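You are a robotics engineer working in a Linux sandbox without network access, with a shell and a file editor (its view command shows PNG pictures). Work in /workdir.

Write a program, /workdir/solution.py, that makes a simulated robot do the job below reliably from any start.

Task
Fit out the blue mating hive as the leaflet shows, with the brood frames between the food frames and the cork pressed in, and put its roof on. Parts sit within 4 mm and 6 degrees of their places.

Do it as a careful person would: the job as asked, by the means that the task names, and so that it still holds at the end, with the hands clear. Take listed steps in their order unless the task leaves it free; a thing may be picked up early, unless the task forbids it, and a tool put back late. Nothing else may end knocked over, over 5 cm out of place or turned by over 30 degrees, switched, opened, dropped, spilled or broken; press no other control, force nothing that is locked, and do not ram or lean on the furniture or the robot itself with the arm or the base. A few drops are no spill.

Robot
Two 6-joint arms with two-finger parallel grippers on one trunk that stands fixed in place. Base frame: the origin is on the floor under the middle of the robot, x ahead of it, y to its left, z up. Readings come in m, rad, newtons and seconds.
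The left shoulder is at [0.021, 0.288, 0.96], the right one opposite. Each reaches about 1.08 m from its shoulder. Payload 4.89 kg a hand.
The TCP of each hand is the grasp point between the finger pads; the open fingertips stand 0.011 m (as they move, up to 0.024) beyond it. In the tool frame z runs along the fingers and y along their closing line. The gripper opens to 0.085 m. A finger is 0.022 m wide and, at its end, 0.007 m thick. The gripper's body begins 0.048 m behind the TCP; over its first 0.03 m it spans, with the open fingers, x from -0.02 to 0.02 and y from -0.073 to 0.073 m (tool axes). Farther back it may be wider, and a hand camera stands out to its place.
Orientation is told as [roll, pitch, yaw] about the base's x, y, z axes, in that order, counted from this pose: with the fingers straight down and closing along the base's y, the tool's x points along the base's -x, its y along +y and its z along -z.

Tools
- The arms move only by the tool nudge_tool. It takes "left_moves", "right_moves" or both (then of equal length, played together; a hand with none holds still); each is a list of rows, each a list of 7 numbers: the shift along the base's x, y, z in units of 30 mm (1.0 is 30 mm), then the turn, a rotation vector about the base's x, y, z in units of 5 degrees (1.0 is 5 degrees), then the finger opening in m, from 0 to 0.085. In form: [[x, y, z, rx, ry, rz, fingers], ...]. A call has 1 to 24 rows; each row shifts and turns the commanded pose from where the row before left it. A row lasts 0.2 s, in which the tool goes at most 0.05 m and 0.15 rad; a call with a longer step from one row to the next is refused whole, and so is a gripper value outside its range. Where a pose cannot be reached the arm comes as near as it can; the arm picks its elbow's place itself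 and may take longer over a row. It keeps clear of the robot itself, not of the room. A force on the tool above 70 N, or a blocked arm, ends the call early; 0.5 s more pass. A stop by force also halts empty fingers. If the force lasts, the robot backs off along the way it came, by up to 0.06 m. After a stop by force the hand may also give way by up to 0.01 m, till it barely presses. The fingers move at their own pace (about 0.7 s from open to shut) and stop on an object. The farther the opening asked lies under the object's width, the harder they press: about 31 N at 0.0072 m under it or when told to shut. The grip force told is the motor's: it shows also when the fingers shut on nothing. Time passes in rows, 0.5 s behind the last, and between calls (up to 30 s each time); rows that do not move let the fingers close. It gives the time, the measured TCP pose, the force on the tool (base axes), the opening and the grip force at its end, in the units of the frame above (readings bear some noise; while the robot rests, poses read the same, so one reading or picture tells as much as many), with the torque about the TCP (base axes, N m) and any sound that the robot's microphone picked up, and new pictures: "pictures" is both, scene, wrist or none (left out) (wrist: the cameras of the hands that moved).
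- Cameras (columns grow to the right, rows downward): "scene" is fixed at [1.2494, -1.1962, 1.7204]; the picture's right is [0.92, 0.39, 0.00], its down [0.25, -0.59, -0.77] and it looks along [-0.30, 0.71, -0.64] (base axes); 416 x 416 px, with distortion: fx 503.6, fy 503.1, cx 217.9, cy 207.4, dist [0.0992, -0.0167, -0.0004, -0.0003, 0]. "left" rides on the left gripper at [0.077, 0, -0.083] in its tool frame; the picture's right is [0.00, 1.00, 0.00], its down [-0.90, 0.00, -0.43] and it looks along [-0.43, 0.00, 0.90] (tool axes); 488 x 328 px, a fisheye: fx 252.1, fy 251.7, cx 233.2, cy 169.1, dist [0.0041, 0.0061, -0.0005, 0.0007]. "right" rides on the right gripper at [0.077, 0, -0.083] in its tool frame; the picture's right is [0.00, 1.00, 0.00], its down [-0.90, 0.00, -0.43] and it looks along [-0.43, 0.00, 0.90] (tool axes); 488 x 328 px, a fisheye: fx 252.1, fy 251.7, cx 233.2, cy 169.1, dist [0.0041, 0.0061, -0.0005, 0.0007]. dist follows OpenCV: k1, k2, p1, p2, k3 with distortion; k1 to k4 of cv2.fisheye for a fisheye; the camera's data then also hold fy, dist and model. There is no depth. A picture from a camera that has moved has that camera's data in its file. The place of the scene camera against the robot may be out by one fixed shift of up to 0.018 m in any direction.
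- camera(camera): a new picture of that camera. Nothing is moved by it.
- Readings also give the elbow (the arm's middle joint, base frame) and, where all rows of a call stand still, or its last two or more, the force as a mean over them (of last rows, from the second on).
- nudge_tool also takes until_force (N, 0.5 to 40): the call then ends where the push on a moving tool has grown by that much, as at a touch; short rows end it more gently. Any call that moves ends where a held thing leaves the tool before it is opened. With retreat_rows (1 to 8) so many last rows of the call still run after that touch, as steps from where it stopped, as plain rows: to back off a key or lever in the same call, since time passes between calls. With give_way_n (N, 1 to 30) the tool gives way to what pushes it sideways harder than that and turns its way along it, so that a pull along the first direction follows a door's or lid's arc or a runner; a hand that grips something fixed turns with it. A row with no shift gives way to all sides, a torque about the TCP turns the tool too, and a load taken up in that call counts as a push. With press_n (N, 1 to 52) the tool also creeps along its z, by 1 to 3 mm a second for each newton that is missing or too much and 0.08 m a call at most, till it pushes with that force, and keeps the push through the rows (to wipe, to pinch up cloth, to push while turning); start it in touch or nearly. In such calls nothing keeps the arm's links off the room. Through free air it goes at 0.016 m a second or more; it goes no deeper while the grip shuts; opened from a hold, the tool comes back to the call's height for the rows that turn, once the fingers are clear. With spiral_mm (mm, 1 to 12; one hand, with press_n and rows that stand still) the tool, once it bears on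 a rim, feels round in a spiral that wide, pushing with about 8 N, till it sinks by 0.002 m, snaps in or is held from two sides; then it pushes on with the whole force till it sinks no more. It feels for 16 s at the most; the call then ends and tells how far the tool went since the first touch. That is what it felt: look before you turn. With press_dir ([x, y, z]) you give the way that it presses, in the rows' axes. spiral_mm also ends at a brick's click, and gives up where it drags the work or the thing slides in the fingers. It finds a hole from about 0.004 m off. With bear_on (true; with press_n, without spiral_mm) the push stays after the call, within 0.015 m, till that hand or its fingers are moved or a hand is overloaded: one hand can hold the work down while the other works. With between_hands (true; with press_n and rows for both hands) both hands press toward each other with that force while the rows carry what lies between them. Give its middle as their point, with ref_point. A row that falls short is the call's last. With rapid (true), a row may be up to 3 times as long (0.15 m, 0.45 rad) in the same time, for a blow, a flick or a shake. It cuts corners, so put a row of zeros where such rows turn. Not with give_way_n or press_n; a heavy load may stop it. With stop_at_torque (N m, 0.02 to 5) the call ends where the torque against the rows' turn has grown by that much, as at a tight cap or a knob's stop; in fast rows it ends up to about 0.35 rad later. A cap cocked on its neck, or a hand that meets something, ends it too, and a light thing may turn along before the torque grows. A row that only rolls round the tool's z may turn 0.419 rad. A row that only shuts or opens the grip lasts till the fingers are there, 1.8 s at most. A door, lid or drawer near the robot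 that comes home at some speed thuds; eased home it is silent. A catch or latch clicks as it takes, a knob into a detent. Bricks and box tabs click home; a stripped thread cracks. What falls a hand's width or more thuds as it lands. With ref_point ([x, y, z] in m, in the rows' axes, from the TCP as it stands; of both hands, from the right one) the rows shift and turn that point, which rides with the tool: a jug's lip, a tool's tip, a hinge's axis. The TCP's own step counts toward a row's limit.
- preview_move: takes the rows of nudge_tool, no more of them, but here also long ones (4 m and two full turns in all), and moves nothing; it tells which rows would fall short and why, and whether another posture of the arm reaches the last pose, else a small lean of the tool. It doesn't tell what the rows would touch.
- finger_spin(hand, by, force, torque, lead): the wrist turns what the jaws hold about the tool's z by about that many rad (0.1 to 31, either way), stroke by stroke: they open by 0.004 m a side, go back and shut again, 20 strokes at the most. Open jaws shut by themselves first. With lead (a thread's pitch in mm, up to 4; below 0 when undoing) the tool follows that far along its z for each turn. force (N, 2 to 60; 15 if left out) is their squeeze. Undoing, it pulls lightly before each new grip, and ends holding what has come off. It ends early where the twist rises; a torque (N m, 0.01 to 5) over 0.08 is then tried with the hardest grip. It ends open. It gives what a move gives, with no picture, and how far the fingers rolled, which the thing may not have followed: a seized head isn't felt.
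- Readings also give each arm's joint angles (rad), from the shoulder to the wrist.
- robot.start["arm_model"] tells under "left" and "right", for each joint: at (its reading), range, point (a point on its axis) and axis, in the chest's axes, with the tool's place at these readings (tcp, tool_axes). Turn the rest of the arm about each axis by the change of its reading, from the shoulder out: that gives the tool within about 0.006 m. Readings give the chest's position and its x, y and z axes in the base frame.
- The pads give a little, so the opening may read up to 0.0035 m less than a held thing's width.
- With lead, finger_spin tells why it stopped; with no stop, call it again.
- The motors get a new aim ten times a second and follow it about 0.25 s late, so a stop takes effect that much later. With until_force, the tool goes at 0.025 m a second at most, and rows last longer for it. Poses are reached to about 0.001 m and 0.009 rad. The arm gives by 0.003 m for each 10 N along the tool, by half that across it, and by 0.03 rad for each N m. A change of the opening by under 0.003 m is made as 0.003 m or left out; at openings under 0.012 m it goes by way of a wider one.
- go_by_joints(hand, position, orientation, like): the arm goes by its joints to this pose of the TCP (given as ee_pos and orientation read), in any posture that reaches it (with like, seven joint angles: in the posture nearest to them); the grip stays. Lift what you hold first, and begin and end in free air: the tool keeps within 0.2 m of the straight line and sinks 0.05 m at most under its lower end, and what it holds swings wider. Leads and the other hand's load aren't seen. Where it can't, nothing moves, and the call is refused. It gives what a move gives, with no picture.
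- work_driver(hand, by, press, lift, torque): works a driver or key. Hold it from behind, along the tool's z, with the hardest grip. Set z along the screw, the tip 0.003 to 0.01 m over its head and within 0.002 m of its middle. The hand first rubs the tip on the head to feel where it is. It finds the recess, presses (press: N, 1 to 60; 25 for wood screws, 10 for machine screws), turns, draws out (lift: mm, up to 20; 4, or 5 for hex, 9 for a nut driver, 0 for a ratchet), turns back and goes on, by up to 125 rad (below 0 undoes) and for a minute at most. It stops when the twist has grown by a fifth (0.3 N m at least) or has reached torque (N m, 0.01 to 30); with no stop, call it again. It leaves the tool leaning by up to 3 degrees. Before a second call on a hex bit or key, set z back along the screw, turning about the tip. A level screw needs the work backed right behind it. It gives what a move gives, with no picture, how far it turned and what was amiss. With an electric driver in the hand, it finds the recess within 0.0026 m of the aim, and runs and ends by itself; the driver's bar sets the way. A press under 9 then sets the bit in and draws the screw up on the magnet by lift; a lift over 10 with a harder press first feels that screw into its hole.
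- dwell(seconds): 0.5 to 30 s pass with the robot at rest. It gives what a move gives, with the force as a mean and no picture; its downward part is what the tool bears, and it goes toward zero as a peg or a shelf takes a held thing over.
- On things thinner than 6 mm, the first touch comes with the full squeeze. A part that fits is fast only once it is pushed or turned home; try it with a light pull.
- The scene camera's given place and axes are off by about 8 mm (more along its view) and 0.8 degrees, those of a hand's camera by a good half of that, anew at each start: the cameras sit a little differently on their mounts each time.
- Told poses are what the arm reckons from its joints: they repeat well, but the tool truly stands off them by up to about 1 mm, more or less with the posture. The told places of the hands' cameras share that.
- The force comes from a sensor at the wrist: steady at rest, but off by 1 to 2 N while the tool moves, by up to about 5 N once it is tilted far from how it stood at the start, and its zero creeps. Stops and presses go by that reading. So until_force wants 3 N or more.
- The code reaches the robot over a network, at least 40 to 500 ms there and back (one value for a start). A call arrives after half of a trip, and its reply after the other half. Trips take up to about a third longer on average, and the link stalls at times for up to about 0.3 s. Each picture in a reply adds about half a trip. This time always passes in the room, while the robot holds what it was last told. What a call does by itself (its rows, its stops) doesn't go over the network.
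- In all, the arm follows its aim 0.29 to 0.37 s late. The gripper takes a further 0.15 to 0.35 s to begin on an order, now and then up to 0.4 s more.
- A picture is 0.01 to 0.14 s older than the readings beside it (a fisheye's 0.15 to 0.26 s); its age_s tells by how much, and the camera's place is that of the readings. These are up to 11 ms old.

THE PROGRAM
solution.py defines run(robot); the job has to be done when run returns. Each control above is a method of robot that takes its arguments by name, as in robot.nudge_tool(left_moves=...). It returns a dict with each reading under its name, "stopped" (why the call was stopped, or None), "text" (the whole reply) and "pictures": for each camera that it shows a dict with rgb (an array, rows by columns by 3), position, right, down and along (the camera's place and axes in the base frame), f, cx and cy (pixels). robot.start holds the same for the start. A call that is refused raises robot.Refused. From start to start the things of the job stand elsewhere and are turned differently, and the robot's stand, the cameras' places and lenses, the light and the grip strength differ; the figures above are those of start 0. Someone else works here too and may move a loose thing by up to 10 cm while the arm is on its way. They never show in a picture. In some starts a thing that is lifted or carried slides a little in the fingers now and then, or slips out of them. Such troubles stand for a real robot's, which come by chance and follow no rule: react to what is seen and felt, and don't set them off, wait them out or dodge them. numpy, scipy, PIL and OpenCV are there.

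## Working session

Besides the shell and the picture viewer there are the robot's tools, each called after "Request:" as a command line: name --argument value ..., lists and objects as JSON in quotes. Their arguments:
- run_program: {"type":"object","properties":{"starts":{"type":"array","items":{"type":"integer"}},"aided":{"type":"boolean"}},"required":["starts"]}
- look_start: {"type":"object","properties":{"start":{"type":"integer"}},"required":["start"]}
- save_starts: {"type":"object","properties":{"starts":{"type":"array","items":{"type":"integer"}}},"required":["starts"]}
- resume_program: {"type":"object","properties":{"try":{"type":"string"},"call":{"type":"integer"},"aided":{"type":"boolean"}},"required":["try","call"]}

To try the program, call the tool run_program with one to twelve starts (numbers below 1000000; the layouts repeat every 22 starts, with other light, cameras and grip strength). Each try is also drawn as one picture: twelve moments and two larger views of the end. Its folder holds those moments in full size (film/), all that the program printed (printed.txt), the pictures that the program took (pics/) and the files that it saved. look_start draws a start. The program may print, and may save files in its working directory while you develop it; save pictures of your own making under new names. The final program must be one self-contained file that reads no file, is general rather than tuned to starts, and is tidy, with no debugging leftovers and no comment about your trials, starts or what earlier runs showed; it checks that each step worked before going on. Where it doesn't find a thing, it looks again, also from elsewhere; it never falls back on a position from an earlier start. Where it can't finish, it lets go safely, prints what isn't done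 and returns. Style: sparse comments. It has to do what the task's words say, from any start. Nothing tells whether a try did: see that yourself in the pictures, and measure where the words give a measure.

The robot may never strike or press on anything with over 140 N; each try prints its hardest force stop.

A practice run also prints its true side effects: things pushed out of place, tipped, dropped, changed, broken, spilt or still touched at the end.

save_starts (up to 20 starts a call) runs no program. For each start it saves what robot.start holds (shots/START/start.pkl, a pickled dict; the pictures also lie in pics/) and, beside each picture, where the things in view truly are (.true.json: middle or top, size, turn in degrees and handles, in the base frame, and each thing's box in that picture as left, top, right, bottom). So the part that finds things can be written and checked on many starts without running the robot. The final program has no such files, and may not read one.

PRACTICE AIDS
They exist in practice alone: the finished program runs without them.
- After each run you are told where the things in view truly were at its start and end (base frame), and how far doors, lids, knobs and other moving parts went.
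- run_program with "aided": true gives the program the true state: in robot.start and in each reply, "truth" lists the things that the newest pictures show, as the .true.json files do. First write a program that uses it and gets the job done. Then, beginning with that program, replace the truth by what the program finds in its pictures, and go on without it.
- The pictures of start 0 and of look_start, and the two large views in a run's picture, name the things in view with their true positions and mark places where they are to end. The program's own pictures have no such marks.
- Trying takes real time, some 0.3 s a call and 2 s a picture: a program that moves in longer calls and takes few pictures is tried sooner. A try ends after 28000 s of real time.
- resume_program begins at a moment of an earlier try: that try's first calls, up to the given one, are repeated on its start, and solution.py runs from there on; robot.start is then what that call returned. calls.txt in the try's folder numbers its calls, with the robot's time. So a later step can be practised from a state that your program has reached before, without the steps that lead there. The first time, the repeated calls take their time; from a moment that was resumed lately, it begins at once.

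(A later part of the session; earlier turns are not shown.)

View /workdir/view/scene0.png

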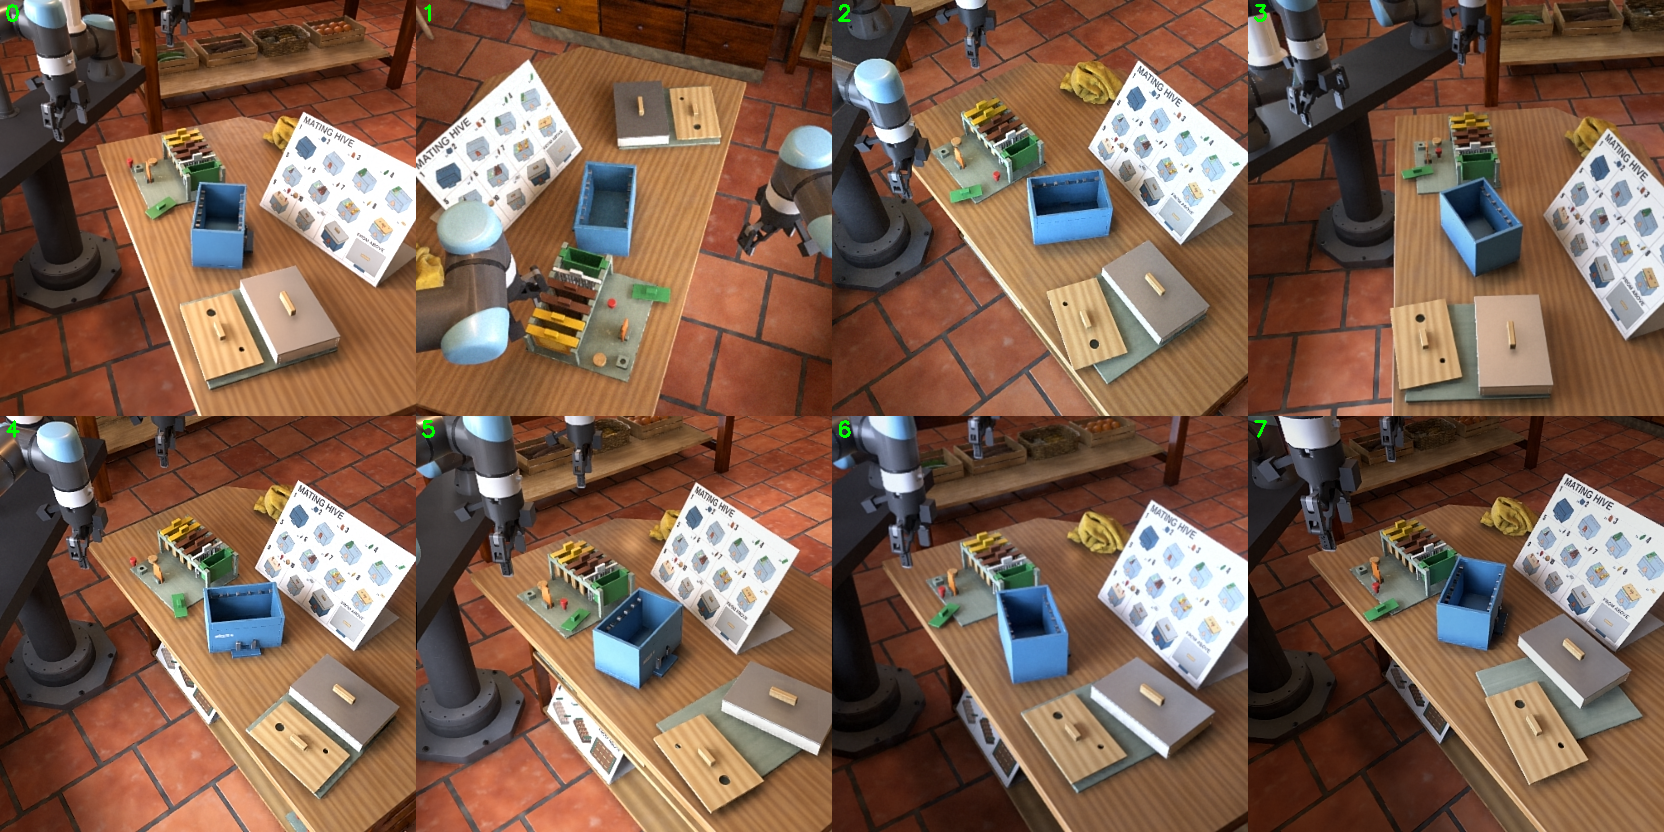

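View /workdir/view/scene1.png

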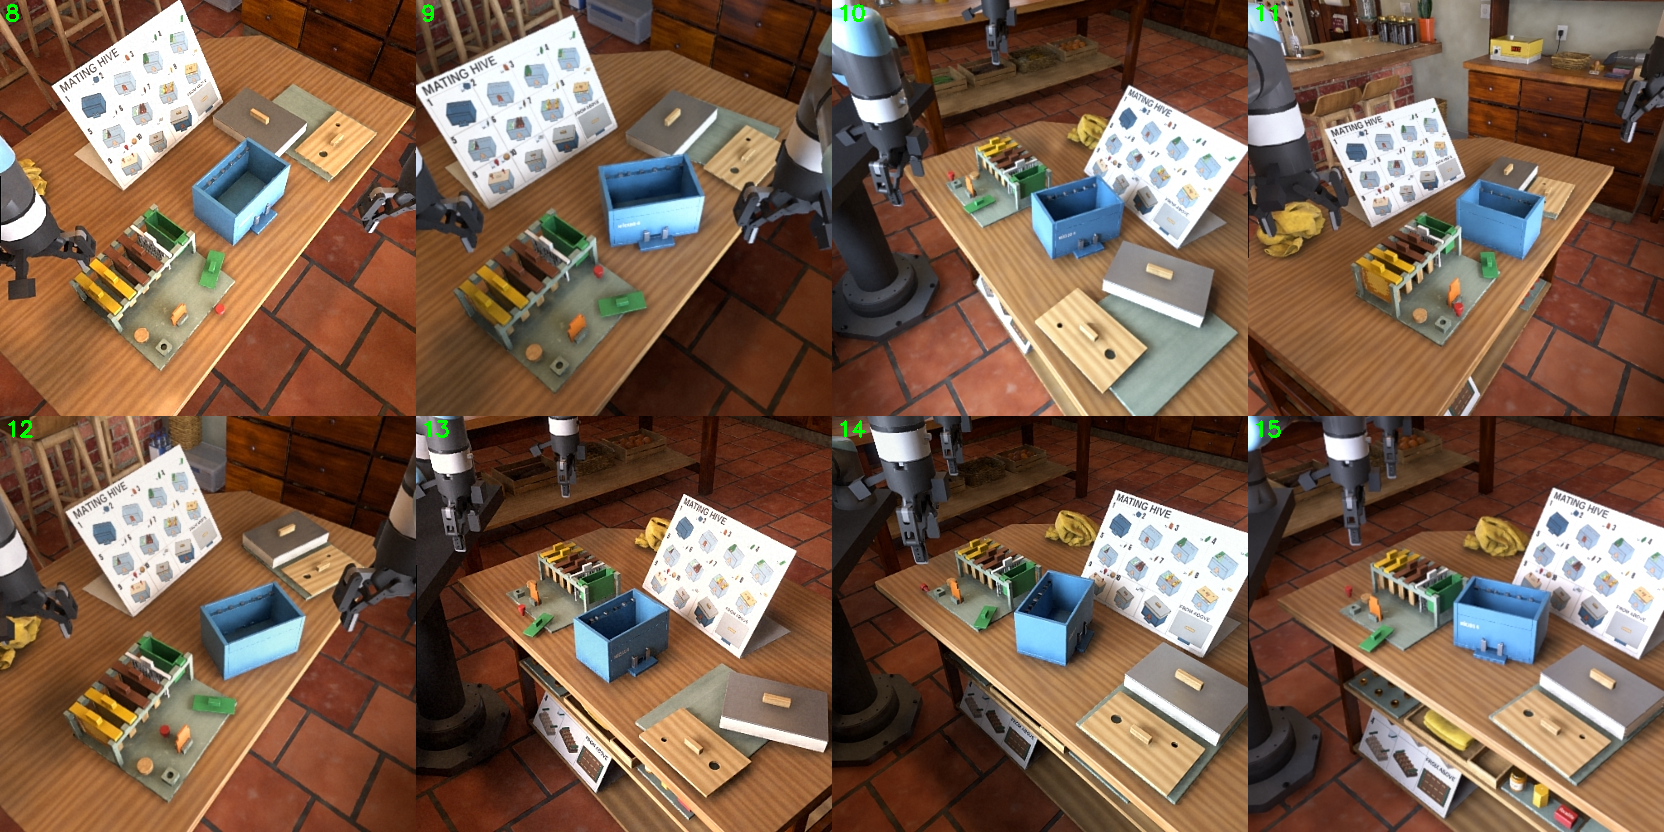

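View /workdir/view/scene2.png

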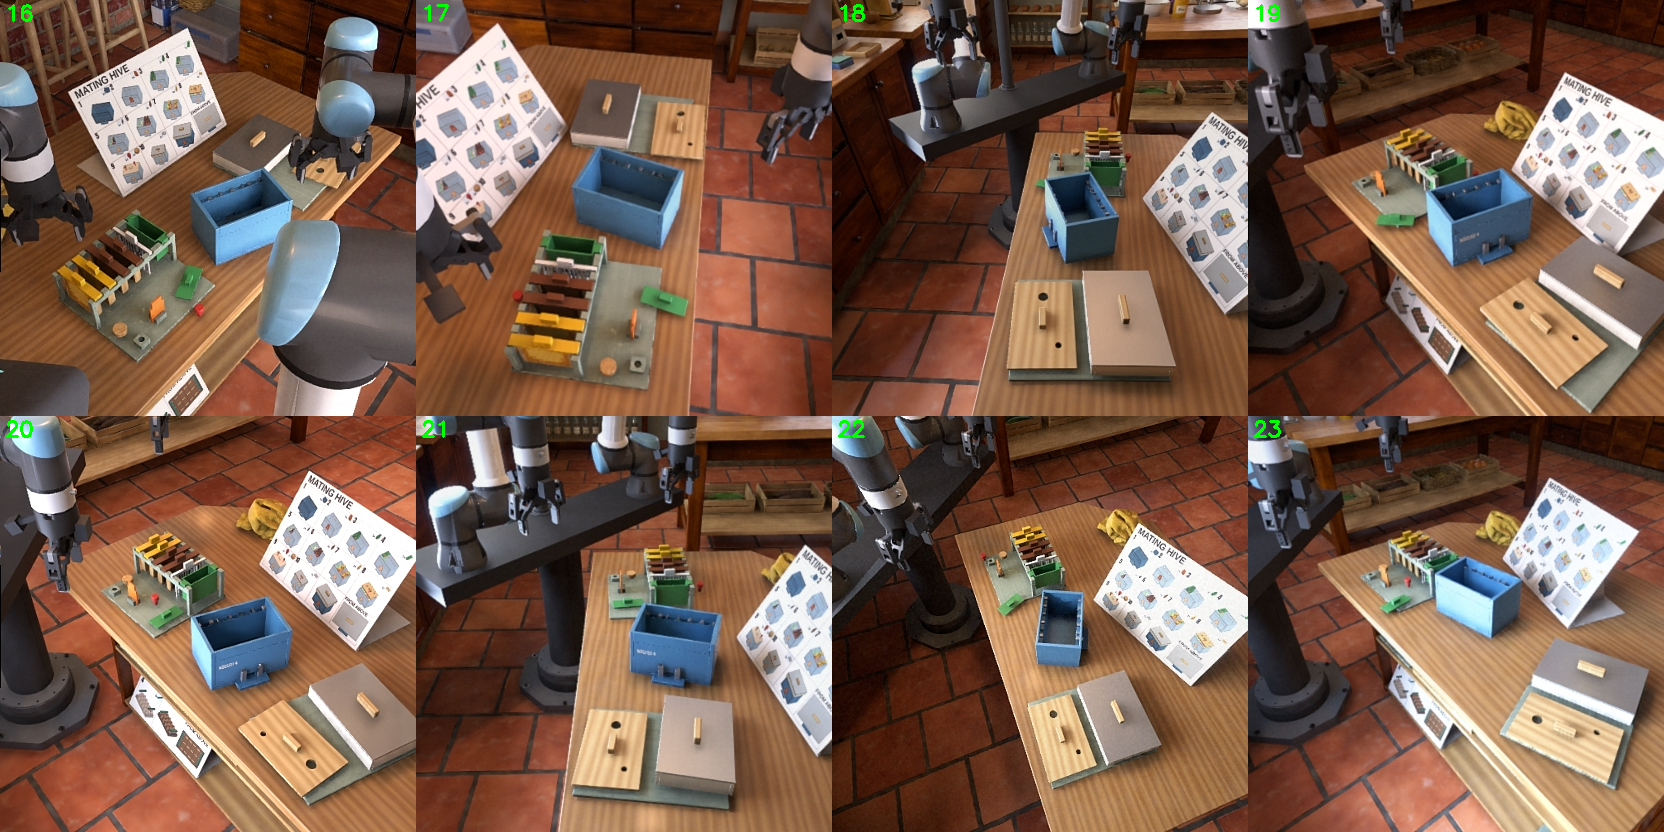

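```bash
cd /workdir; cat > dev/truth.py <<'E'
import json,numpy as np
def truth(s):
    seen={}
    for c in ['scene','left','right']:
        for t in json.load(open(f'/workdir/shots/{s}/pics/000_{c}.true.json'))['things']:
            seen[(t['name'],tuple(t['centre']))]=t
    return list(seen.values())
if __name__=='__main__':
  import pickle
  names=sorted({t['name'] for s in range(24) for t in truth(s)})
  print(names)
  for n in ['hive body','frame rack','feeder lid','queen cell holder','inner cover','hive roof','vent cork','entrance slide']:
    print('==',n)
    for s in range(24):
        T=truth(s)
        r=[t for t in T if t['name']=='frame rack'][0]
        a=np.radians(r['yaw']);R=np.array([[np.cos(a),np.sin(a)],[-np.sin(a),np.cos(a)]])
        for t in T:
            if t['name']==n:
                print(s,t['centre'],t['yaw'],t['tilt'],t['foot_top_z'],'rel',(R@(np.array(t['centre'][:2])-r['centre'][:2])).round(3),t['yaw']-r['yaw'],{k:v for k,v in t.items() if k not in('name','centre','yaw','tilt','foot_top_z','size','box')})
E
python3 dev/truth.py
```

```text
['brood frame', 'entrance slide', 'feeder lid', 'food frame', 'frame feeder', 'frame rack', 'hive body', 'hive roof', 'inner cover', 'queen cell holder', 'queen excluder', 'vent cork', 'yellow t-shirt']
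== hive body
0 [0.867, -0.251, 0.809] 109.0 0 [0.745, 0.873] rel [0.321 0.035] 154.0 {}
1 [0.851, -0.188, 0.809] 147.0 0 [0.745, 0.873] rel [0.265 0.069] 192.0 {}
2 [0.84, -0.268, 0.809] -164.0 0 [0.745, 0.873] rel [0.313 0.054] -119.0 {}
3 [0.862, -0.239, 0.809] 157.0 0 [0.745, 0.873] rel [0.324 0.046] 201.0 {}
4 [0.835, -0.276, 0.809] 17.0 0 [0.745, 0.873] rel [ 0.307 -0.025] 57.0 {}
5 [0.768, -0.356, 0.809] 64.0 0 [0.745, 0.873] rel [ 0.31  -0.014] 106.0 {}
6 [0.795, -0.306, 0.809] 117.0 0 [0.745, 0.873] rel [ 0.308 -0.004] 162.0 {}
7 [0.857, -0.16, 0.809] 82.0 0 [0.745, 0.873] rel [0.273 0.054] 128.0 {}
8 [0.815, -0.343, 0.809] -47.0 0 [0.745, 0.873] rel [ 0.299 -0.016] -2.0 {}
9 [0.801, -0.268, 0.809] -84.0 0 [0.745, 0.873] rel [ 0.286 -0.023] -39.0 {}
10 [0.883, -0.209, 0.809] 34.0 0 [0.745, 0.873] rel [0.303 0.076] 79.0 {}
11 [0.818, -0.24, 0.809] 49.0 0 [0.745, 0.873] rel [ 0.275 -0.044] 93.0 {}
12 [0.718, -0.356, 0.809] 107.0 0 [0.745, 0.873] rel [ 0.29  -0.051] 149.0 {}
13 [0.758, -0.367, 0.809] 48.0 0 [0.745, 0.873] rel [ 0.326 -0.023] 93.0 {}
14 [0.838, -0.313, 0.809] 67.0 0 [0.745, 0.873] rel [0.294 0.021] 112.0 {}
15 [0.817, -0.305, 0.809] -24.0 0 [0.745, 0.873] rel [0.274 0.062] 21.0 {}
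16 [0.786, -0.298, 0.809] 112.0 0 [0.745, 0.873] rel [ 0.297 -0.055] 157.0 {}
17 [0.747, -0.303, 0.809] 32.0 0 [0.745, 0.873] rel [ 0.272 -0.036] 77.0 {}
18 [0.803, -0.426, 0.809] -26.0 0 [0.745, 0.873] rel [ 0.299 -0.033] 19.0 {}
19 [0.82, -0.333, 0.809] 33.0 0 [0.745, 0.873] rel [0.285 0.008] 78.0 {}
20 [0.81, -0.406, 0.809] 27.0 0 [0.745, 0.873] rel [ 0.337 -0.015] 70.0 {}
21 [0.846, -0.29, 0.809] 29.0 0 [0.745, 0.873] rel [0.343 0.037] 71.0 {}
22 [0.867, -0.251, 0.809] 109.0 0 [0.745, 0.873] rel [0.321 0.035] 154.0 {}
23 [0.851, -0.188, 0.809] 147.0 0 [0.745, 0.873] rel [0.265 0.069] 192.0 {}
== frame rack
0 [0.615, -0.049, 0.795] -45.0 0 [0.745, 0.845] rel [0. 0.] 0.0 {}
1 [0.615, -0.049, 0.795] -45.0 0 [0.745, 0.845] rel [0. 0.] 0.0 {}
2 [0.58, -0.085, 0.795] -45.0 0 [0.745, 0.845] rel [0. 0.] 0.0 {}
3 [0.597, -0.047, 0.795] -44.0 0 [0.745, 0.845] rel [0. 0.] 0.0 {}
4 [0.616, -0.059, 0.795] -40.0 0 [0.745, 0.845] rel [0. 0.] 0.0 {}
5 [0.547, -0.138, 0.795] -42.0 0 [0.745, 0.845] rel [0. 0.] 0.0 {}
6 [0.58, -0.085, 0.795] -45.0 0 [0.745, 0.845] rel [0. 0.] 0.0 {}
7 [0.628, -0.001, 0.795] -46.0 0 [0.745, 0.845] rel [0. 0.] 0.0 {}
8 [0.615, -0.12, 0.795] -45.0 0 [0.745, 0.845] rel [0. 0.] 0.0 {}
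9 [0.615, -0.049, 0.795] -45.0 0 [0.745, 0.845] rel [0. 0.] 0.0 {}
10 [0.615, -0.049, 0.795] -45.0 0 [0.745, 0.845] rel [0. 0.] 0.0 {}
11 [0.651, -0.017, 0.795] -44.0 0 [0.745, 0.845] rel [0. 0.] 0.0 {}
12 [0.537, -0.124, 0.795] -42.0 0 [0.745, 0.845] rel [0. 0.] 0.0 {}
13 [0.544, -0.12, 0.795] -45.0 0 [0.745, 0.845] rel [0. 0.] 0.0 {}
14 [0.615, -0.12, 0.795] -45.0 0 [0.745, 0.845] rel [0. 0.] 0.0 {}
15 [0.58, -0.155, 0.795] -45.0 0 [0.745, 0.845] rel [0. 0.] 0.0 {}
16 [0.615, -0.049, 0.795] -45.0 0 [0.745, 0.845] rel [0. 0.] 0.0 {}
17 [0.58, -0.085, 0.795] -45.0 0 [0.745, 0.845] rel [0. 0.] 0.0 {}
18 [0.615, -0.191, 0.795] -45.0 0 [0.745, 0.845] rel [0. 0.] 0.0 {}
19 [0.613, -0.137, 0.795] -45.0 0 [0.745, 0.845] rel [0. 0.] 0.0 {}
20 [0.574, -0.165, 0.795] -43.0 0 [0.745, 0.845] rel [0. 0.] 0.0 {}
21 [0.567, -0.088, 0.795] -42.0 0 [0.745, 0.845] rel [0. 0.] 0.0 {}
22 [0.615, -0.049, 0.795] -45.0 0 [0.745, 0.845] rel [0. 0.] 0.0 {}
23 [0.615, -0.049, 0.795] -45.0 0 [0.745, 0.845] rel [0. 0.] 0.0 {}
== feeder lid
0 [0.643, -0.207, 0.763] -22.0 14 [0.743, 0.783] rel [ 0.132 -0.092] 23.0 {}
1 [0.6, -0.199, 0.764] 145.0 0 [0.753, 0.776] rel [ 0.095 -0.117] 190.0 {}
2 [0.546, -0.236, 0.764] 110.0 10 [0.744, 0.783] rel [ 0.083 -0.131] 155.0 {}
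3 [0.542, -0.16, 0.764] -33.0 0 [0.753, 0.776] rel [ 0.039 -0.119] 11.0 {}
4 [0.633, -0.207, 0.764] -159.0 0 [0.753, 0.776] rel [ 0.108 -0.102] -119.0 {}
5 [0.567, -0.247, 0.764] -23.0 0 [0.753, 0.776] rel [ 0.088 -0.068] 19.0 {}
6 [0.521, -0.236, 0.762] 163.0 7 [0.744, 0.779] rel [ 0.065 -0.148] 208.0 {}
7 [0.595, -0.169, 0.762] 131.0 8 [0.744, 0.78] rel [ 0.098 -0.14 ] 177.0 {}
8 [0.646, -0.246, 0.764] -112.0 0 [0.753, 0.776] rel [ 0.111 -0.067] -67.0 {}
9 [0.59, -0.183, 0.764] -173.0 0 [0.753, 0.776] rel [ 0.077 -0.112] -128.0 {}
10 [0.581, -0.14, 0.764] -41.0 0 [0.753, 0.776] rel [ 0.04  -0.088] 4.0 {}
11 [0.677, -0.169, 0.764] 82.0 0 [0.753, 0.776] rel [ 0.124 -0.091] 126.0 {}
12 [0.545, -0.248, 0.764] 165.0 0 [0.753, 0.776] rel [ 0.089 -0.087] 207.0 {}
13 [0.504, -0.276, 0.763] -27.0 8 [0.744, 0.781] rel [ 0.082 -0.139] 18.0 {}
14 [0.631, -0.247, 0.764] 168.0 0 [0.753, 0.776] rel [ 0.101 -0.078] 213.0 {}
15 [0.512, -0.29, 0.762] -39.0 8 [0.744, 0.78] rel [ 0.047 -0.144] 6.0 {}
16 [0.622, -0.167, 0.764] 68.0 0 [0.753, 0.776] rel [ 0.088 -0.078] 113.0 {}
17 [0.515, -0.215, 0.763] -53.0 8 [0.744, 0.781] rel [ 0.046 -0.138] -8.0 {}
18 [0.6, -0.334, 0.764] 117.0 0 [0.753, 0.776] rel [ 0.091 -0.112] 162.0 {}
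19 [0.603, -0.298, 0.764] -86.0 0 [0.753, 0.776] rel [ 0.107 -0.121] -41.0 {}
20 [0.6, -0.27, 0.764] 138.0 0 [0.753, 0.776] rel [ 0.091 -0.059] 181.0 {}
21 [0.569, -0.181, 0.764] -38.0 0 [0.753, 0.776] rel [ 0.064 -0.068] 4.0 {}
22 [0.643, -0.207, 0.763] -22.0 14 [0.743, 0.783] rel [ 0.132 -0.092] 23.0 {}
23 [0.6, -0.199, 0.764] 145.0 0 [0.753, 0.776] rel [ 0.095 -0.117] 190.0 {}
== queen cell holder
0 [0.45, -0.058, 0.769] -98.0 0 [0.753, 0.785] rel [-0.11  -0.123] -53.0 {}
1 [0.614, -0.097, 0.769] 24.0 0 [0.753, 0.785] rel [ 0.033 -0.035] 69.0 {}
2 [0.624, -0.172, 0.769] -56.0 0 [0.753, 0.785] rel [ 0.093 -0.03 ] -11.0 {}
3 [0.54, -0.06, 0.769] -168.0 0 [0.753, 0.785] rel [-0.032 -0.049] -124.0 {}
4 [0.451, -0.063, 0.769] 89.0 0 [0.753, 0.785] rel [-0.124 -0.109] 129.0 {}
5 [0.525, -0.198, 0.769] 162.0 0 [0.753, 0.785] rel [ 0.024 -0.059] 204.0 {}
6 [0.485, -0.157, 0.769] -121.0 0 [0.753, 0.785] rel [-0.016 -0.118] -76.0 {}
7 [0.563, -0.096, 0.769] -97.0 0 [0.753, 0.785] rel [ 0.023 -0.113] -51.0 {}
8 [0.545, -0.253, 0.761] -107.0 0 [0.745, 0.777] rel [ 0.045 -0.144] -62.0 {}
9 [0.66, -0.141, 0.769] -55.0 0 [0.753, 0.785] rel [ 0.097 -0.033] -10.0 {}
10 [0.458, -0.037, 0.769] -49.0 0 [0.753, 0.785] rel [-0.12  -0.103] -4.0 {}
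11 [0.538, -0.066, 0.769] 81.0 0 [0.753, 0.785] rel [-0.047 -0.114] 125.0 {}
12 [0.489, -0.139, 0.769] 142.0 0 [0.753, 0.785] rel [-0.026 -0.043] 184.0 {}
13 [0.444, -0.218, 0.761] 127.0 0 [0.745, 0.777] rel [-0.001 -0.14 ] 172.0 {}
14 [0.433, -0.103, 0.753] 36.0 74 [0.735, 0.771] rel [-0.141 -0.117] 81.0 {}
15 [0.422, -0.083, 0.761] -87.0 0 [0.745, 0.777] rel [-0.163 -0.061] -42.0 {}
16 [0.541, -0.184, 0.761] 154.0 0 [0.745, 0.777] rel [ 0.043 -0.148] 199.0 {}
17 [0.693, 0.014, 0.761] -128.0 0 [0.745, 0.777] rel [0.01 0.15] -83.0 {}
18 [0.66, -0.025, 0.761] 102.0 0 [0.745, 0.777] rel [-0.086  0.149] 147.0 {}
19 [0.785, -0.091, 0.761] -107.0 0 [0.745, 0.777] rel [0.089 0.154] -62.0 {}
20 [0.562, -0.216, 0.769] 61.0 0 [0.753, 0.785] rel [ 0.026 -0.045] 104.0 {}
21 [0.666, 0.038, 0.761] -143.0 0 [0.745, 0.777] rel [-0.011  0.16 ] -101.0 {}
22 [0.45, -0.058, 0.769] -98.0 0 [0.753, 0.785] rel [-0.11  -0.123] -53.0 {}
23 [0.614, -0.097, 0.769] 24.0 0 [0.753, 0.785] rel [ 0.033 -0.035] 69.0 {}
== inner cover
0 [0.978, -0.548, 0.765] -48.0 0 [0.753, 0.778] rel [ 0.61  -0.096] -3.0 {}
1 [1.065, -0.603, 0.765] -23.0 0 [0.753, 0.778] rel [ 0.71  -0.074] 22.0 {}
2 [0.921, -0.577, 0.765] 115.0 0 [0.753, 0.778] rel [ 0.589 -0.107] 160.0 {}
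3 [0.957, -0.573, 0.765] -38.0 0 [0.753, 0.778] rel [ 0.624 -0.128] 6.0 {}
4 [1.018, -0.594, 0.765] -36.0 0 [0.753, 0.778] rel [ 0.652 -0.151] 4.0 {}
5 [0.935, -0.664, 0.765] 128.0 0 [0.753, 0.778] rel [ 0.64  -0.131] 170.0 {}
6 [0.941, -0.561, 0.765] -46.0 0 [0.753, 0.778] rel [ 0.592 -0.081] -1.0 {}
7 [1.007, -0.481, 0.765] -61.0 0 [0.753, 0.778] rel [ 0.609 -0.061] -15.0 {}
8 [0.995, -0.628, 0.765] -49.0 0 [0.753, 0.778] rel [ 0.628 -0.091] -4.0 {}
9 [0.968, -0.546, 0.765] -47.0 3 [0.747, 0.782] rel [ 0.601 -0.102] -2.0 {}
10 [0.94, -0.515, 0.765] 140.0 3 [0.746, 0.783] rel [ 0.559 -0.1  ] 185.0 {}
11 [0.977, -0.449, 0.765] -39.0 0 [0.753, 0.778] rel [ 0.535 -0.084] 5.0 {}
12 [0.946, -0.628, 0.765] -64.0 0 [0.753, 0.778] rel [ 0.641 -0.101] -22.0 {}
13 [0.938, -0.676, 0.765] 136.0 0 [0.753, 0.778] rel [ 0.672 -0.115] 181.0 {}
14 [0.989, -0.639, 0.765] -45.0 0 [0.753, 0.778] rel [ 0.631 -0.103] 0.0 {}
15 [0.889, -0.618, 0.765] -51.0 0 [0.753, 0.778] rel [ 0.546 -0.109] -6.0 {}
16 [1.017, -0.582, 0.765] -34.0 0 [0.753, 0.778] rel [ 0.661 -0.093] 11.0 {}
17 [0.882, -0.564, 0.765] 136.0 0 [0.753, 0.778] rel [ 0.552 -0.125] 181.0 {}
18 [0.967, -0.671, 0.765] -41.0 0 [0.753, 0.778] rel [ 0.588 -0.091] 4.0 {}
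19 [0.95, -0.583, 0.765] -47.0 0 [0.753, 0.778] rel [ 0.554 -0.077] -2.0 {}
20 [0.932, -0.643, 0.765] 132.0 0 [0.753, 0.778] rel [ 0.588 -0.105] 175.0 {}
21 [0.938, -0.594, 0.765] -51.0 0 [0.753, 0.778] rel [ 0.614 -0.128] -9.0 {}
22 [0.978, -0.548, 0.765] -48.0 0 [0.753, 0.778] rel [ 0.61  -0.096] -3.0 {}
23 [1.065, -0.603, 0.765] -23.0 0 [0.753, 0.778] rel [ 0.71  -0.074] 22.0 {}
== hive roof
0 [1.101, -0.437, 0.782] -48.0 0 [0.753, 0.811] rel [0.618 0.069] -3.0 {}
1 [1.13, -0.45, 0.782] -23.0 0 [0.753, 0.811] rel [0.648 0.081] 22.0 {}
2 [1.079, -0.476, 0.782] -49.0 0 [0.753, 0.811] rel [0.629 0.076] -4.0 {}
3 [1.11, -0.457, 0.782] -49.0 0 [0.753, 0.811] rel [0.654 0.061] -5.0 {}
4 [1.116, -0.46, 0.782] -36.0 0 [0.753, 0.811] rel [0.641 0.014] 4.0 {}
5 [1.097, -0.504, 0.782] -26.0 0 [0.753, 0.811] rel [0.654 0.096] 16.0 {}
6 [1.091, -0.444, 0.782] -36.0 1 [0.751, 0.812] rel [0.615 0.107] 9.0 {}
7 [1.099, -0.284, 0.782] -50.0 0 [0.753, 0.811] rel [0.531 0.142] -4.0 {}
8 [1.079, -0.423, 0.78] 42.0 3 [0.745, 0.815] rel [0.542 0.114] 87.0 {}
9 [1.103, -0.371, 0.781] 136.0 3 [0.745, 0.817] rel [0.573 0.117] 181.0 {}
10 [1.089, -0.35, 0.78] 163.0 3 [0.745, 0.815] rel [0.548 0.122] 208.0 {}
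11 [1.101, -0.347, 0.782] -39.0 0 [0.753, 0.811] rel [0.553 0.075] 5.0 {}
12 [1.096, -0.555, 0.782] -64.0 0 [0.753, 0.811] rel [0.704 0.054] -22.0 {}
13 [1.115, -0.553, 0.782] 171.0 4 [0.745, 0.819] rel [0.71  0.098] 216.0 {}
14 [1.107, -0.522, 0.782] -45.0 0 [0.753, 0.811] rel [0.632 0.064] 0.0 {}
15 [1.018, -0.514, 0.782] -51.0 0 [0.753, 0.811] rel [0.564 0.056] -6.0 {}
16 [1.073, -0.389, 0.782] -43.0 0 [0.753, 0.811] rel [0.564 0.083] 2.0 {}
17 [1.04, -0.441, 0.782] -46.0 0 [0.753, 0.811] rel [0.577 0.074] -1.0 {}
18 [1.075, -0.546, 0.782] -41.0 0 [0.753, 0.811] rel [0.576 0.074] 4.0 {}
19 [1.084, -0.481, 0.782] -41.0 0 [0.753, 0.811] rel [0.576 0.09 ] 4.0 {}
20 [1.093, -0.55, 0.782] -57.0 0 [0.753, 0.811] rel [0.642 0.072] -14.0 {}
21 [1.059, -0.465, 0.782] -53.0 4 [0.745, 0.818] rel [0.618 0.049] -11.0 {}
22 [1.101, -0.437, 0.782] -48.0 0 [0.753, 0.811] rel [0.618 0.069] -3.0 {}
23 [1.13, -0.45, 0.782] -23.0 0 [0.753, 0.811] rel [0.648 0.081] 22.0 {}
== vent cork
0 [0.509, -0.014, 0.762] -45.0 0 [0.753, 0.772] rel [-0.1  -0.05] 0.0 {}
1 [0.509, -0.014, 0.762] -45.0 0 [0.753, 0.772] rel [-0.1  -0.05] 0.0 {}
2 [0.474, -0.049, 0.762] -45.0 0 [0.753, 0.772] rel [-0.1   -0.049] 0.0 {}
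3 [0.491, -0.014, 0.762] -44.0 0 [0.753, 0.772] rel [-0.099 -0.05 ] 0.0 {}
4 [0.507, -0.034, 0.762] -40.0 0 [0.753, 0.772] rel [-0.1   -0.051] 0.0 {}
5 [0.439, -0.108, 0.762] -42.0 0 [0.753, 0.772] rel [-0.1  -0.05] 0.0 {}
6 [0.474, -0.049, 0.762] -45.0 0 [0.753, 0.772] rel [-0.1   -0.049] 0.0 {}
7 [0.522, 0.036, 0.762] -46.0 0 [0.753, 0.772] rel [-0.1   -0.051] 0.0 {}
8 [0.509, -0.085, 0.762] -45.0 0 [0.753, 0.772] rel [-0.1  -0.05] 0.0 {}
9 [0.509, -0.014, 0.762] -45.0 0 [0.753, 0.772] rel [-0.1  -0.05] 0.0 {}
10 [0.526, -0.011, 0.762] 20.0 0 [0.753, 0.772] rel [-0.09  -0.036] 65.0 {}
11 [0.545, 0.017, 0.762] -44.0 0 [0.753, 0.772] rel [-0.1   -0.049] 0.0 {}
12 [0.429, -0.095, 0.762] -42.0 0 [0.753, 0.772] rel [-0.1   -0.051] 0.0 {}
13 [0.438, -0.085, 0.762] -45.0 0 [0.753, 0.772] rel [-0.1  -0.05] 0.0 {}
14 [0.509, -0.085, 0.762] -45.0 0 [0.753, 0.772] rel [-0.1  -0.05] 0.0 {}
15 [0.474, -0.12, 0.762] -45.0 0 [0.753, 0.772] rel [-0.1  -0.05] 0.0 {}
16 [0.509, -0.014, 0.762] -45.0 0 [0.753, 0.772] rel [-0.1  -0.05] 0.0 {}
17 [0.474, -0.049, 0.762] -45.0 0 [0.753, 0.772] rel [-0.1   -0.049] 0.0 {}
18 [0.509, -0.136, 0.762] 150.0 0 [0.753, 0.772] rel [-0.114 -0.036] 195.0 {}
19 [0.502, -0.112, 0.762] 93.0 0 [0.753, 0.772] rel [-0.096 -0.061] 138.0 {}
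20 [0.467, -0.133, 0.762] -43.0 0 [0.753, 0.772] rel [-0.1  -0.05] 0.0 {}
21 [0.46, -0.058, 0.762] -42.0 0 [0.753, 0.772] rel [-0.1   -0.049] 0.0 {}
22 [0.509, -0.014, 0.762] -45.0 0 [0.753, 0.772] rel [-0.1  -0.05] 0.0 {}
23 [0.509, -0.014, 0.762] -45.0 0 [0.753, 0.772] rel [-0.1  -0.05] 0.0 {}
== entrance slide
0 [0.54, -0.094, 0.786] -45.0 0 [0.753, 0.819] rel [-0.021 -0.085] 0.0 {}
1 [0.54, -0.094, 0.786] -45.0 0 [0.753, 0.819] rel [-0.021 -0.085] 0.0 {}
2 [0.504, -0.129, 0.786] -45.0 0 [0.753, 0.819] rel [-0.023 -0.085] 0.0 {}
3 [0.523, -0.093, 0.786] -44.0 0 [0.753, 0.819] rel [-0.021 -0.084] 0.0 {}
4 [0.545, -0.111, 0.786] -40.0 0 [0.753, 0.819] rel [-0.021 -0.085] 0.0 {}
5 [0.473, -0.186, 0.786] -42.0 0 [0.753, 0.819] rel [-0.023 -0.085] 0.0 {}
6 [0.504, -0.129, 0.786] -45.0 0 [0.753, 0.819] rel [-0.023 -0.085] 0.0 {}
7 [0.551, -0.045, 0.786] -46.0 0 [0.753, 0.819] rel [-0.022 -0.086] 0.0 {}
8 [0.54, -0.165, 0.786] -45.0 0 [0.753, 0.819] rel [-0.021 -0.085] 0.0 {}
9 [0.54, -0.094, 0.786] -45.0 0 [0.753, 0.819] rel [-0.021 -0.085] 0.0 {}
10 [0.54, -0.094, 0.786] -45.0 0 [0.753, 0.819] rel [-0.021 -0.085] 0.0 {}
11 [0.576, -0.063, 0.786] -44.0 0 [0.753, 0.819] rel [-0.022 -0.085] 0.0 {}
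12 [0.464, -0.173, 0.786] -42.0 0 [0.753, 0.819] rel [-0.021 -0.085] 0.0 {}
13 [0.469, -0.165, 0.786] -45.0 0 [0.753, 0.819] rel [-0.021 -0.085] 0.0 {}
14 [0.54, -0.165, 0.786] -45.0 0 [0.753, 0.819] rel [-0.021 -0.085] 0.0 {}
15 [0.504, -0.2, 0.786] -45.0 0 [0.753, 0.819] rel [-0.022 -0.086] 0.0 {}
16 [0.54, -0.094, 0.786] -45.0 0 [0.753, 0.819] rel [-0.021 -0.085] 0.0 {}
17 [0.504, -0.129, 0.786] -45.0 0 [0.753, 0.819] rel [-0.023 -0.085] 0.0 {}
18 [0.54, -0.235, 0.786] -45.0 0 [0.753, 0.819] rel [-0.022 -0.084] 0.0 {}
19 [0.537, -0.181, 0.786] -45.0 0 [0.753, 0.819] rel [-0.023 -0.085] 0.0 {}
20 [0.5, -0.212, 0.786] -43.0 0 [0.753, 0.819] rel [-0.022 -0.085] 0.0 {}
21 [0.494, -0.137, 0.786] -42.0 0 [0.753, 0.819] rel [-0.021 -0.085] 0.0 {}
22 [0.54, -0.094, 0.786] -45.0 0 [0.753, 0.819] rel [-0.021 -0.085] 0.0 {}
23 [0.54, -0.094, 0.786] -45.0 0 [0.753, 0.819] rel [-0.021 -0.085] 0.0 {}
```

```bash
cd /workdir; cat > dev/cam.py <<'E'
import numpy as np,cv2,json,pickle
def rays(p,uv):
    uv=np.asarray(uv,float).reshape(-1,1,2)
    K=np.array([[p['f'],0,p['cx']],[0,p['fy'],p['cy']],[0,0,1.]])
    if p['model']=='fisheye': n=cv2.fisheye.undistortPoints(uv,K,np.array(p['dist'],float))
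    else: n=cv2.undistortPoints(uv,K,np.array(p['dist'],float))
    n=n.reshape(-1,2)
    d=n[:,:1]*np.array(p['right'])+n[:,1:]*np.array(p['down'])+np.array(p['along'])
    return d/np.linalg.norm(d,axis=1,keepdims=True)
def onz(p,uv,z):
    d=rays(p,uv);o=np.array(p['position'])
    return o+d*((z-o[2])/d[:,2:])
def proj(p,P):
    P=np.asarray(P,float);sh=P.shape[:-1]
    q=(P.reshape(-1,3)-p['position'])@np.array([p['right'],p['down'],p['along']]).T
    k=p['dist']
    if p['model']=='fisheye':
        r=np.hypot(q[:,0],q[:,1])+1e-12;t=np.arctan2(r,q[:,2]);t2=t*t
        s=t*(1+t2*(k[0]+t2*(k[1]+t2*(k[2]+t2*k[3]))))/r
        x,y=q[:,0]*s,q[:,1]*s
    else:
        a,b=q[:,0]/q[:,2],q[:,1]/q[:,2];r2=a*a+b*b;s=1+r2*(k[0]+r2*(k[1]+r2*k[4]))
        x=a*s+2*k[2]*a*b+k[3]*(r2+2*a*a);y=b*s+k[2]*(r2+2*b*b)+2*k[3]*a*b
    return np.stack([p['f']*x+p['cx'],p['fy']*y+p['cy']],-1).reshape(*sh,2)
def load(path):
    p=json.load(open(path+'.json'));p['rgb']=cv2.imread(path+'.png')[:,:,::-1].copy()
    for k in('position','right','down','along','dist'):p[k]=np.array(p[k],float)
    return p
E
python3 -c "
import sys;sys.path.insert(0,'dev')
from cam import *
p=load('shots/0/pics/000_scene')
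print(onz(p,[(259,213),(377,286),(97,145),(200,415),(232,115)],0.745))
p=load('shots/22/pics/000_scene')
print(onz(p,[(1094-832,592-416),(1191-832,684-416)],0.745))
p=load('shots/8/pics/000_scene')
print(onz(p,[(124,191),(222,116)],0.745))
"

```

```text
[[ 0.92079714 -0.09568832  0.745     ]
 [ 1.28735311 -0.24938695  0.745     ]
 [ 0.27297957  0.0326958   0.745     ]
 [ 1.01566478 -0.73125196  0.745     ]
 [ 0.63279606  0.4151554   0.745     ]]
[[ 0.90731348 -0.00738297  0.745     ]
 [ 1.29627068 -0.22191155  0.745     ]]
[[ 0.92305345 -0.05254271  0.745     ]
 [ 1.16758592 -0.34467125  0.745     ]]
```

```bash
cd /workdir; cat > dev/base0.py <<'E'
import numpy as np
from scipy.spatial.transform import Rotation as Rot
R0=np.diag([-1.,1.,-1.])
def Rz(a): return Rot.from_rotvec([0,0,a]).as_matrix()
def unit(v):
    v=np.asarray(v,float);return v/np.linalg.norm(v)
class Arm:
    def __init__(s,robot,hand):
        s.r=robot;s.h=hand;s.last=robot.start;s.grip=0.085;s.sync()
    def sync(s):
        s.p=np.array(s.last[s.h+'_ee_pos']);s.R=Rot.from_euler('xyz',s.last[s.h+'_orientation']).as_matrix()@R0
    def go(s,pts,step=0.045,turn=0.14,hold=0,**kw):
        rows=[];p,R=s.p,s.R
        for q,Q,g in pts:
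            q=np.array(q,float)
            if g is not None:s.grip=g
            w=Rot.from_matrix(Q@R.T).as_rotvec();d=q-p
            n=max(1,int(np.ceil(max(np.linalg.norm(d)/step,np.linalg.norm(w)/turn))))
            rows+=[[*(d/n/0.03),*(w/n/np.radians(5)),s.grip]]*n
            p,R=q,Q
        rows+=[[0,0,0,0,0,0,s.grip]]*hold
        rows=[[float(x) for x in r] for r in rows]
        for i in range(0,len(rows),24):
            k=dict(kw)
            if i+24<len(rows):k.pop('pictures',None)
            s.last=s.r.nudge_tool(**{s.h+'_moves':rows[i:i+24]},**k)
            if s.last['stopped']:break
        s.sync()
        print(s.h,'err',((s.p-p)*1000).round(1),np.degrees(Rot.from_matrix(s.R@R.T).as_rotvec()).round(2),'stop',s.last['stopped'],'F',s.last[s.h+'_force'],'gap',s.last[s.h+'_finger_gap'])
        return s.last
def campose(c,t,down):
    al=unit(np.array(t,float)-c);dn=unit(down-al*(np.array(down)@al));rt=np.cross(dn,al)
    C=np.array([[0,1,0],[-0.9025,0,-0.4307],[-0.4307,0,0.9025]]).T
    R=np.array([rt,dn,al]).T@C.T
    R=Rot.from_matrix(R).as_matrix()
    return np.array(c)-R@[0.077,0,-0.083],R
E
cat dev/base0.py > solution.py; cat >> solution.py <<'E'
def run(robot):
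    A=Arm(robot,'right')
    p=robot.start['pictures']['right'];print(np.cross(p['down'],p['along']),p['right'])
    a=np.array([0.921,-0.096,0.745]);b=np.array([1.287,-0.249,0.745]);u=unit(b-a);n=np.array([u[1],-u[0],0])
    print(u,n)
    up=unit(-n*0.5+np.array([0,0,0.87]));nn=np.cross(u,up)
    print(nn)
    for (s,h,d) in [(0.5,0.15,0.3),(0.2,0.21,0.17),(0.5,0.21,0.17),(0.75,0.21,0.17),(0.75,0.12,0.19),(0.5,0.12,0.19),(0.2,0.12,0.19)]:
        t=a+(b-a)*s+up*h
        c=t+unit(nn+np.array([0,0,0.35])-u*0.25)*d
        q,Q=campose(c,t,up)
        print(q.round(3),Q.round(2))
        r=A.go([(q,Q,None)],hold=2,pictures='wrist')
        print(r['text'])
E
```

```text
(no output)
```

Request:
run_program --starts '[0]' --aided true

```text
start 0: the program ran to its end; ended at 12 s after 7 calls; force stops 0; side effects: none; picture: runs/004_start0/film.png
truly, at the start (base frame, m): hive body middle [0.867, -0.251, 0.809], turned 109.0 degrees; frame feeder middle [0.721, -0.078, 0.813], turned -45.0 degrees; queen excluder middle [0.689, -0.045, 0.811], turned -45.0 degrees; food frame middle [0.581, 0.062, 0.814], turned -45.0 degrees; brood frame middle [0.636, 0.007, 0.814], turned -45.0 degrees; brood frame middle [0.664, -0.02, 0.814], turned -45.0 degrees; food frame middle [0.609, 0.035, 0.814], turned -45.0 degrees; feeder lid middle [0.643, -0.207, 0.763], turned -22.0 degrees; entrance slide middle [0.54, -0.094, 0.786], turned -45.0 degrees; inner cover middle [0.978, -0.548, 0.765], turned -48.0 degrees; queen cell holder middle [0.45, -0.058, 0.769], turned -98.0 degrees; hive roof middle [1.101, -0.437, 0.782], turned -48.0 degrees; vent cork middle [0.509, -0.014, 0.762], turned -45.0 degrees; frame rack middle [0.615, -0.049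, 0.795], turned -45.0 degrees
truly, at the end (base frame, m): hive body middle [0.867, -0.251, 0.809], turned 109.0 degrees; frame feeder middle [0.721, -0.078, 0.813], turned -45.0 degrees; queen excluder middle [0.689, -0.045, 0.811], turned -45.0 degrees; food frame middle [0.581, 0.062, 0.814], turned -45.0 degrees; brood frame middle [0.636, 0.007, 0.814], turned -45.0 degrees; brood frame middle [0.664, -0.02, 0.814], turned -45.0 degrees; food frame middle [0.609, 0.035, 0.814], turned -45.0 degrees; feeder lid middle [0.643, -0.207, 0.763], turned -22.0 degrees; entrance slide middle [0.54, -0.094, 0.786], turned -45.0 degrees; inner cover middle [0.978, -0.548, 0.765], turned -48.0 degrees; queen cell holder middle [0.45, -0.058, 0.769], turned -98.0 degrees; hive roof middle [1.101, -0.437, 0.782], turned -48.0 degrees; vent cork middle [0.509, -0.014, 0.762], turned -45.0 degrees; leaflet middle [1.133, -0.074, 0.878], turned -27.0 degrees; frame rack middle [0.615, -0.049, 0.795], turned -45.0 degrees; roof board middle [1.044, -0.489, 0.749], turned -48.0 degrees
.024, 1.543, 1.368, -0.822]
right_elbow: [0.4599, -0.397, 1.103]
right hand out of reach, approached as far as the arm can: row 1 (row 1: joint 3 at its end (1 is at the shoulder); short by 0.036 m and 0.017 rad)
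right joints allow a turn about the tool's z of: [3.84, -2.094]
chest position: [-0.0002, 0.0001, 0.9603]
chest axes: [[1.0, 0.0, 0.0], [0.0, 1.0, 0.0], [0.0, 0.0, 1.0]]
[ 1.1   -0.143  0.929] [[-0.48 -0.83  0.28]
 [-0.8   0.54  0.25]
 [-0.36 -0.1  -0.93]]
right err [-109.5  -55.3   95.5] [-0.32  1.34 -6.59] stop None F [-0.4, 0.9, 0.5] gap 0.0853
time_s: 9.5
left_ee_pos: [0.5426, 0.1398, 1.1305]
left_orientation: [0.0, 0.0, 0.0]
left_force: [0.5, -0.6, 0.0]
left_moment: [0.08, 0.08, -0.01]
left_finger_gap: 0.0853
left_gripper_force: 0.0
left_joint angles: [0.283, 0.117, 0.0, 1.477, 1.595, 1.571, 0.283]
left_elbow: [0.1061, 0.399, 1.382]
right_ee_pos: [0.9908, -0.1983, 1.025]
right_orientation: [-0.094, -0.346, 0.911]
right_force: [-0.4, 0.9, 0.5]
right_moment: [-0.1, 0.0, -0.06]
right_finger_gap: 0.0853
right_gripper_force: 0.0
right_joint angles: [0.044, 1.227, 0.0, 0.037, 1.564, 1.374, -0.82]
right_elbow: [0.4589, -0.3958, 1.103]
right hand out of reach, approached as far as the arm can: row 1 (row 1: joint 3 at its end (1 is at the shoulder); short by 0.036 m and 0.035 rad)
right joints allow a turn about the tool's z of: [3.84, -2.094]
chest position: [-0.0002, 0.0001, 0.9603]
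chest axes: [[1.0, 0.0, 0.0], [0.0, 1.0, 0.0], [0.0, 0.0, 1.0]]
[ 0.99  -0.097  0.929] [[-0.48 -0.83  0.28]
 [-0.8   0.54  0.25]
 [-0.36 -0.1  -0.93]]
right err [-0.4  0.  -0.6] [ 0.24 -0.07 -0.09] stop None F [-0.3, 1.1, 0.2] gap 0.0853
time_s: 11.7
left_ee_pos: [0.5426, 0.1401, 1.1305]
left_orientation: [0.0, 0.0, 0.0]
left_force: [0.5, 0.1, -0.5]
left_mean force: [0.45, 0.06, -0.22]
left_moment: [-0.01, 0.08, -0.01]
left_finger_gap: 0.0853
left_gripper_force: 0.2
left_joint angles: [0.283, 0.117, 0.0, 1.478, 1.595, 1.571, 0.283]
left_elbow: [0.1061, 0.399, 1.382]
right_ee_pos: [0.9901, -0.0971, 0.9289]
right_orientation: [-0.11, -0.368, 1.03]
right_force: [-0.3, 1.1, 0.2]
right_mean force: [-0.26, 1.26, 0.11]
right_moment: [-0.11, -0.01, -0.07]
right_finger_gap: 0.0853
right_gripper_force: 0.0
right_joint angles: [0.147, 1.278, 0.0, 0.195, 1.796, 1.363, -0.829]
right_elbow: [0.4612, -0.3541, 1.0831]
right joints allow a turn about the tool's z of: [3.84, -2.094]
chest position: [-0.0002, 0.0001, 0.9603]
chest axes: [[1.0, 0.0, 0.0], [0.0, 1.0, 0.0], [0.0, 0.0, 1.0]]
```

```bash
cd /workdir; ls -R runs/004_start0; grep -v -E "^(left|chest|right_(m|g|f|o|e))" runs/004_start0/printed.txt | cut -c1-200 | head -50; cat > dev/mont.py <<'E'
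import sys,cv2,numpy as np
out=sys.argv[1];cols=int(sys.argv[2]);sc=float(sys.argv[3])
ims=[]
for f in sys.argv[4:]:
    im=cv2.imread(f);im=cv2.resize(im,None,fx=sc,fy=sc,interpolation=cv2.INTER_CUBIC)
    cv2.putText(im,f.split('/')[-1][:-4],(5,15),0,0.5,(0,255,0),1);ims.append(im)
H=max(i.shape[0] for i in ims);W=max(i.shape[1] for i in ims)
rows=-(-len(ims)//cols);o=np.zeros((rows*H,cols*W,3),np.uint8)
for k,i in enumerate(ims):o[k//cols*H:k//cols*H+i.shape[0],k%cols*W:k%cols*W+i.shape[1]]=i
cv2.imwrite(out,o)
E
python3 dev/mont.py view/m.png 2 2 $(ls runs/004_start0/pics/*right.png | tail -n +2 | sed -n '1p;2p;3p;7p')
```

```text
runs/004_start0:
calls.txt
film
film.png
pics
printed.txt
solution.py

runs/004_start0/film:
00_0s.png
01_0s.png
02_6s.png
03_6s.png
04_6s.png
05_6s.png
06_12s.png
07_12s.png
08_12s.png
09_12s.png
10_12s.png
11_12s.png

runs/004_start0/pics:
000_left.json
000_left.png
000_right.json
000_right.png
000_scene.json
000_scene.png
001_right.json
001_right.png
002_right.json
002_right.png
003_right.json
003_right.png
005_right.json
005_right.png
006_right.json
006_right.png
007_right.json
007_right.png
008_right.json
008_right.png
[6.27320000e-04 1.00005074e+00 8.05600000e-05] [7.e-04 1.e+00 1.e-04]
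[ 0.92262881 -0.38568909  0.        ] [-0.38568909 -0.92262881  0.        ]
[-0.33439782 -0.79993204  0.49828388]
[ 1.056 -0.192  1.031] [[-0.48 -0.83  0.28]
 [-0.8   0.54  0.25]
 [-0.36 -0.1  -0.93]]
right err [-71.6 -20.6   5.2] [-0.47  2.71 -7.55] stop None F [0.2, 1.0, 0.3] gap 0.0853
time_s: 3.5
right_joint angles: [0.028, 1.204, 0.0, 0.042, 1.524, 1.374, -0.819]
right hand out of reach, approached as far as the arm can: row 12 (row 12: joint 3 at its end (1 is at the shoulder); short by 0.03 m and 0.052 rad)
right joints allow a turn about the tool's z of: [3.84, -2.094]
[ 1.017 -0.044  0.994] [[-0.48 -0.83  0.28]
 [-0.8   0.54  0.25]
 [-0.36 -0.1  -0.93]]
right err [ -32.5 -157.5   38.3] [-0.46  2.43 -7.11] stop None F [0.2, 1.2, 0.0] gap 0.0853
time_s: 4.6
right_joint angles: [0.04, 1.22, 0.0, 0.024, 1.525, 1.374, -0.817]
right hand out of reach, approached as far as the arm can: row 1 (row 1: joint 3 at its end (1 is at the shoulder); short by 0.033 m and 0.017 rad)
right joints allow a turn about the tool's z of: [3.84, -2.094]
[ 1.127 -0.09   0.994] [[-0.48 -0.83  0.28]
 [-0.8   0.54  0.25]
 [-0.36 -0.1  -0.93]]
right err [-140.7 -110.1   37.5] [-0.28  2.1  -6.65] stop None F [-0.1, 0.8, 0.1] gap 0.0853
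time_s: 5.8
right_joint angles: [0.04, 1.218, 0.0, 0.031, 1.536, 1.37, -0.824]
right hand out of reach, approached as far as the arm can: row 1 (row 1: joint 3 at its end (1 is at the shoulder); short by 0.035 m and 0.017 rad)
right joints allow a turn about the tool's z of: [3.84, -2.094]
[ 1.218 -0.129  0.994] [[-0.48 -0.83  0.28]
 [-0.8   0.54  0.25]
 [-0.36 -0.1  -0.93]]
right err [-231.3  -71.6   36.5] [-0.2   1.92 -6.68] stop None F [-0.2, 1.1, 0.4] gap 0.0853
time_s: 7.0
right_joint angles: [0.04, 1.223, 0.0, 0.024, 1.538, 1.37, -0.822]
right hand out of reach, approached as far as the arm can: row 1 (row 1: joint 3 at its end (1 is at the shoulder); short by 0.04 m and 0.017 rad)
right joints allow a turn about the tool's z of: [3.84, -2.094]
[ 1.192 -0.181  0.929] [[-0.48 -0.83  0.28]
 [-0.8   0.54  0.25]
 [-0.36 -0.1  -0.93]]
right err [-203.2  -19.3   98.6] [-0.14  1.81 -6.7 ] stop None F [-0.2, 0.5, 0.4] gap 0.0853
time_s: 8.2
right_joint angles: [0.04, 1.227, 0.0, 0.024, 1.543, 1.368, -0.822]
right hand out of reach, approached as far as the arm can: row 1 (row 1: joint 3 at its end (1 is at the shoulder); short by 0.036 m and 0.017 rad)
right joints allow a turn about the tool's z of: [3.84, -2.094]
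[ 1.1   -0.143  0.929] [[-0.48 -0.83  0.28]
 [-0.8   0.54  0.25]
 [-0.36 -0.1  -0.93]]
right err [-109.5  -55.3   95.5] [-0.32  1.34 -6.59] stop None F [-0.4, 0.9, 0.5] gap 0.0853
time_s: 9.5
right_joint angles: [0.044, 1.227, 0.0, 0.037, 1.564, 1.374, -0.82]
right hand out of reach, approached as far as the arm can: row 1 (row 1: joint 3 at its end (1 is at the shoulder); short by 0.036 m and 0.035 rad)
```

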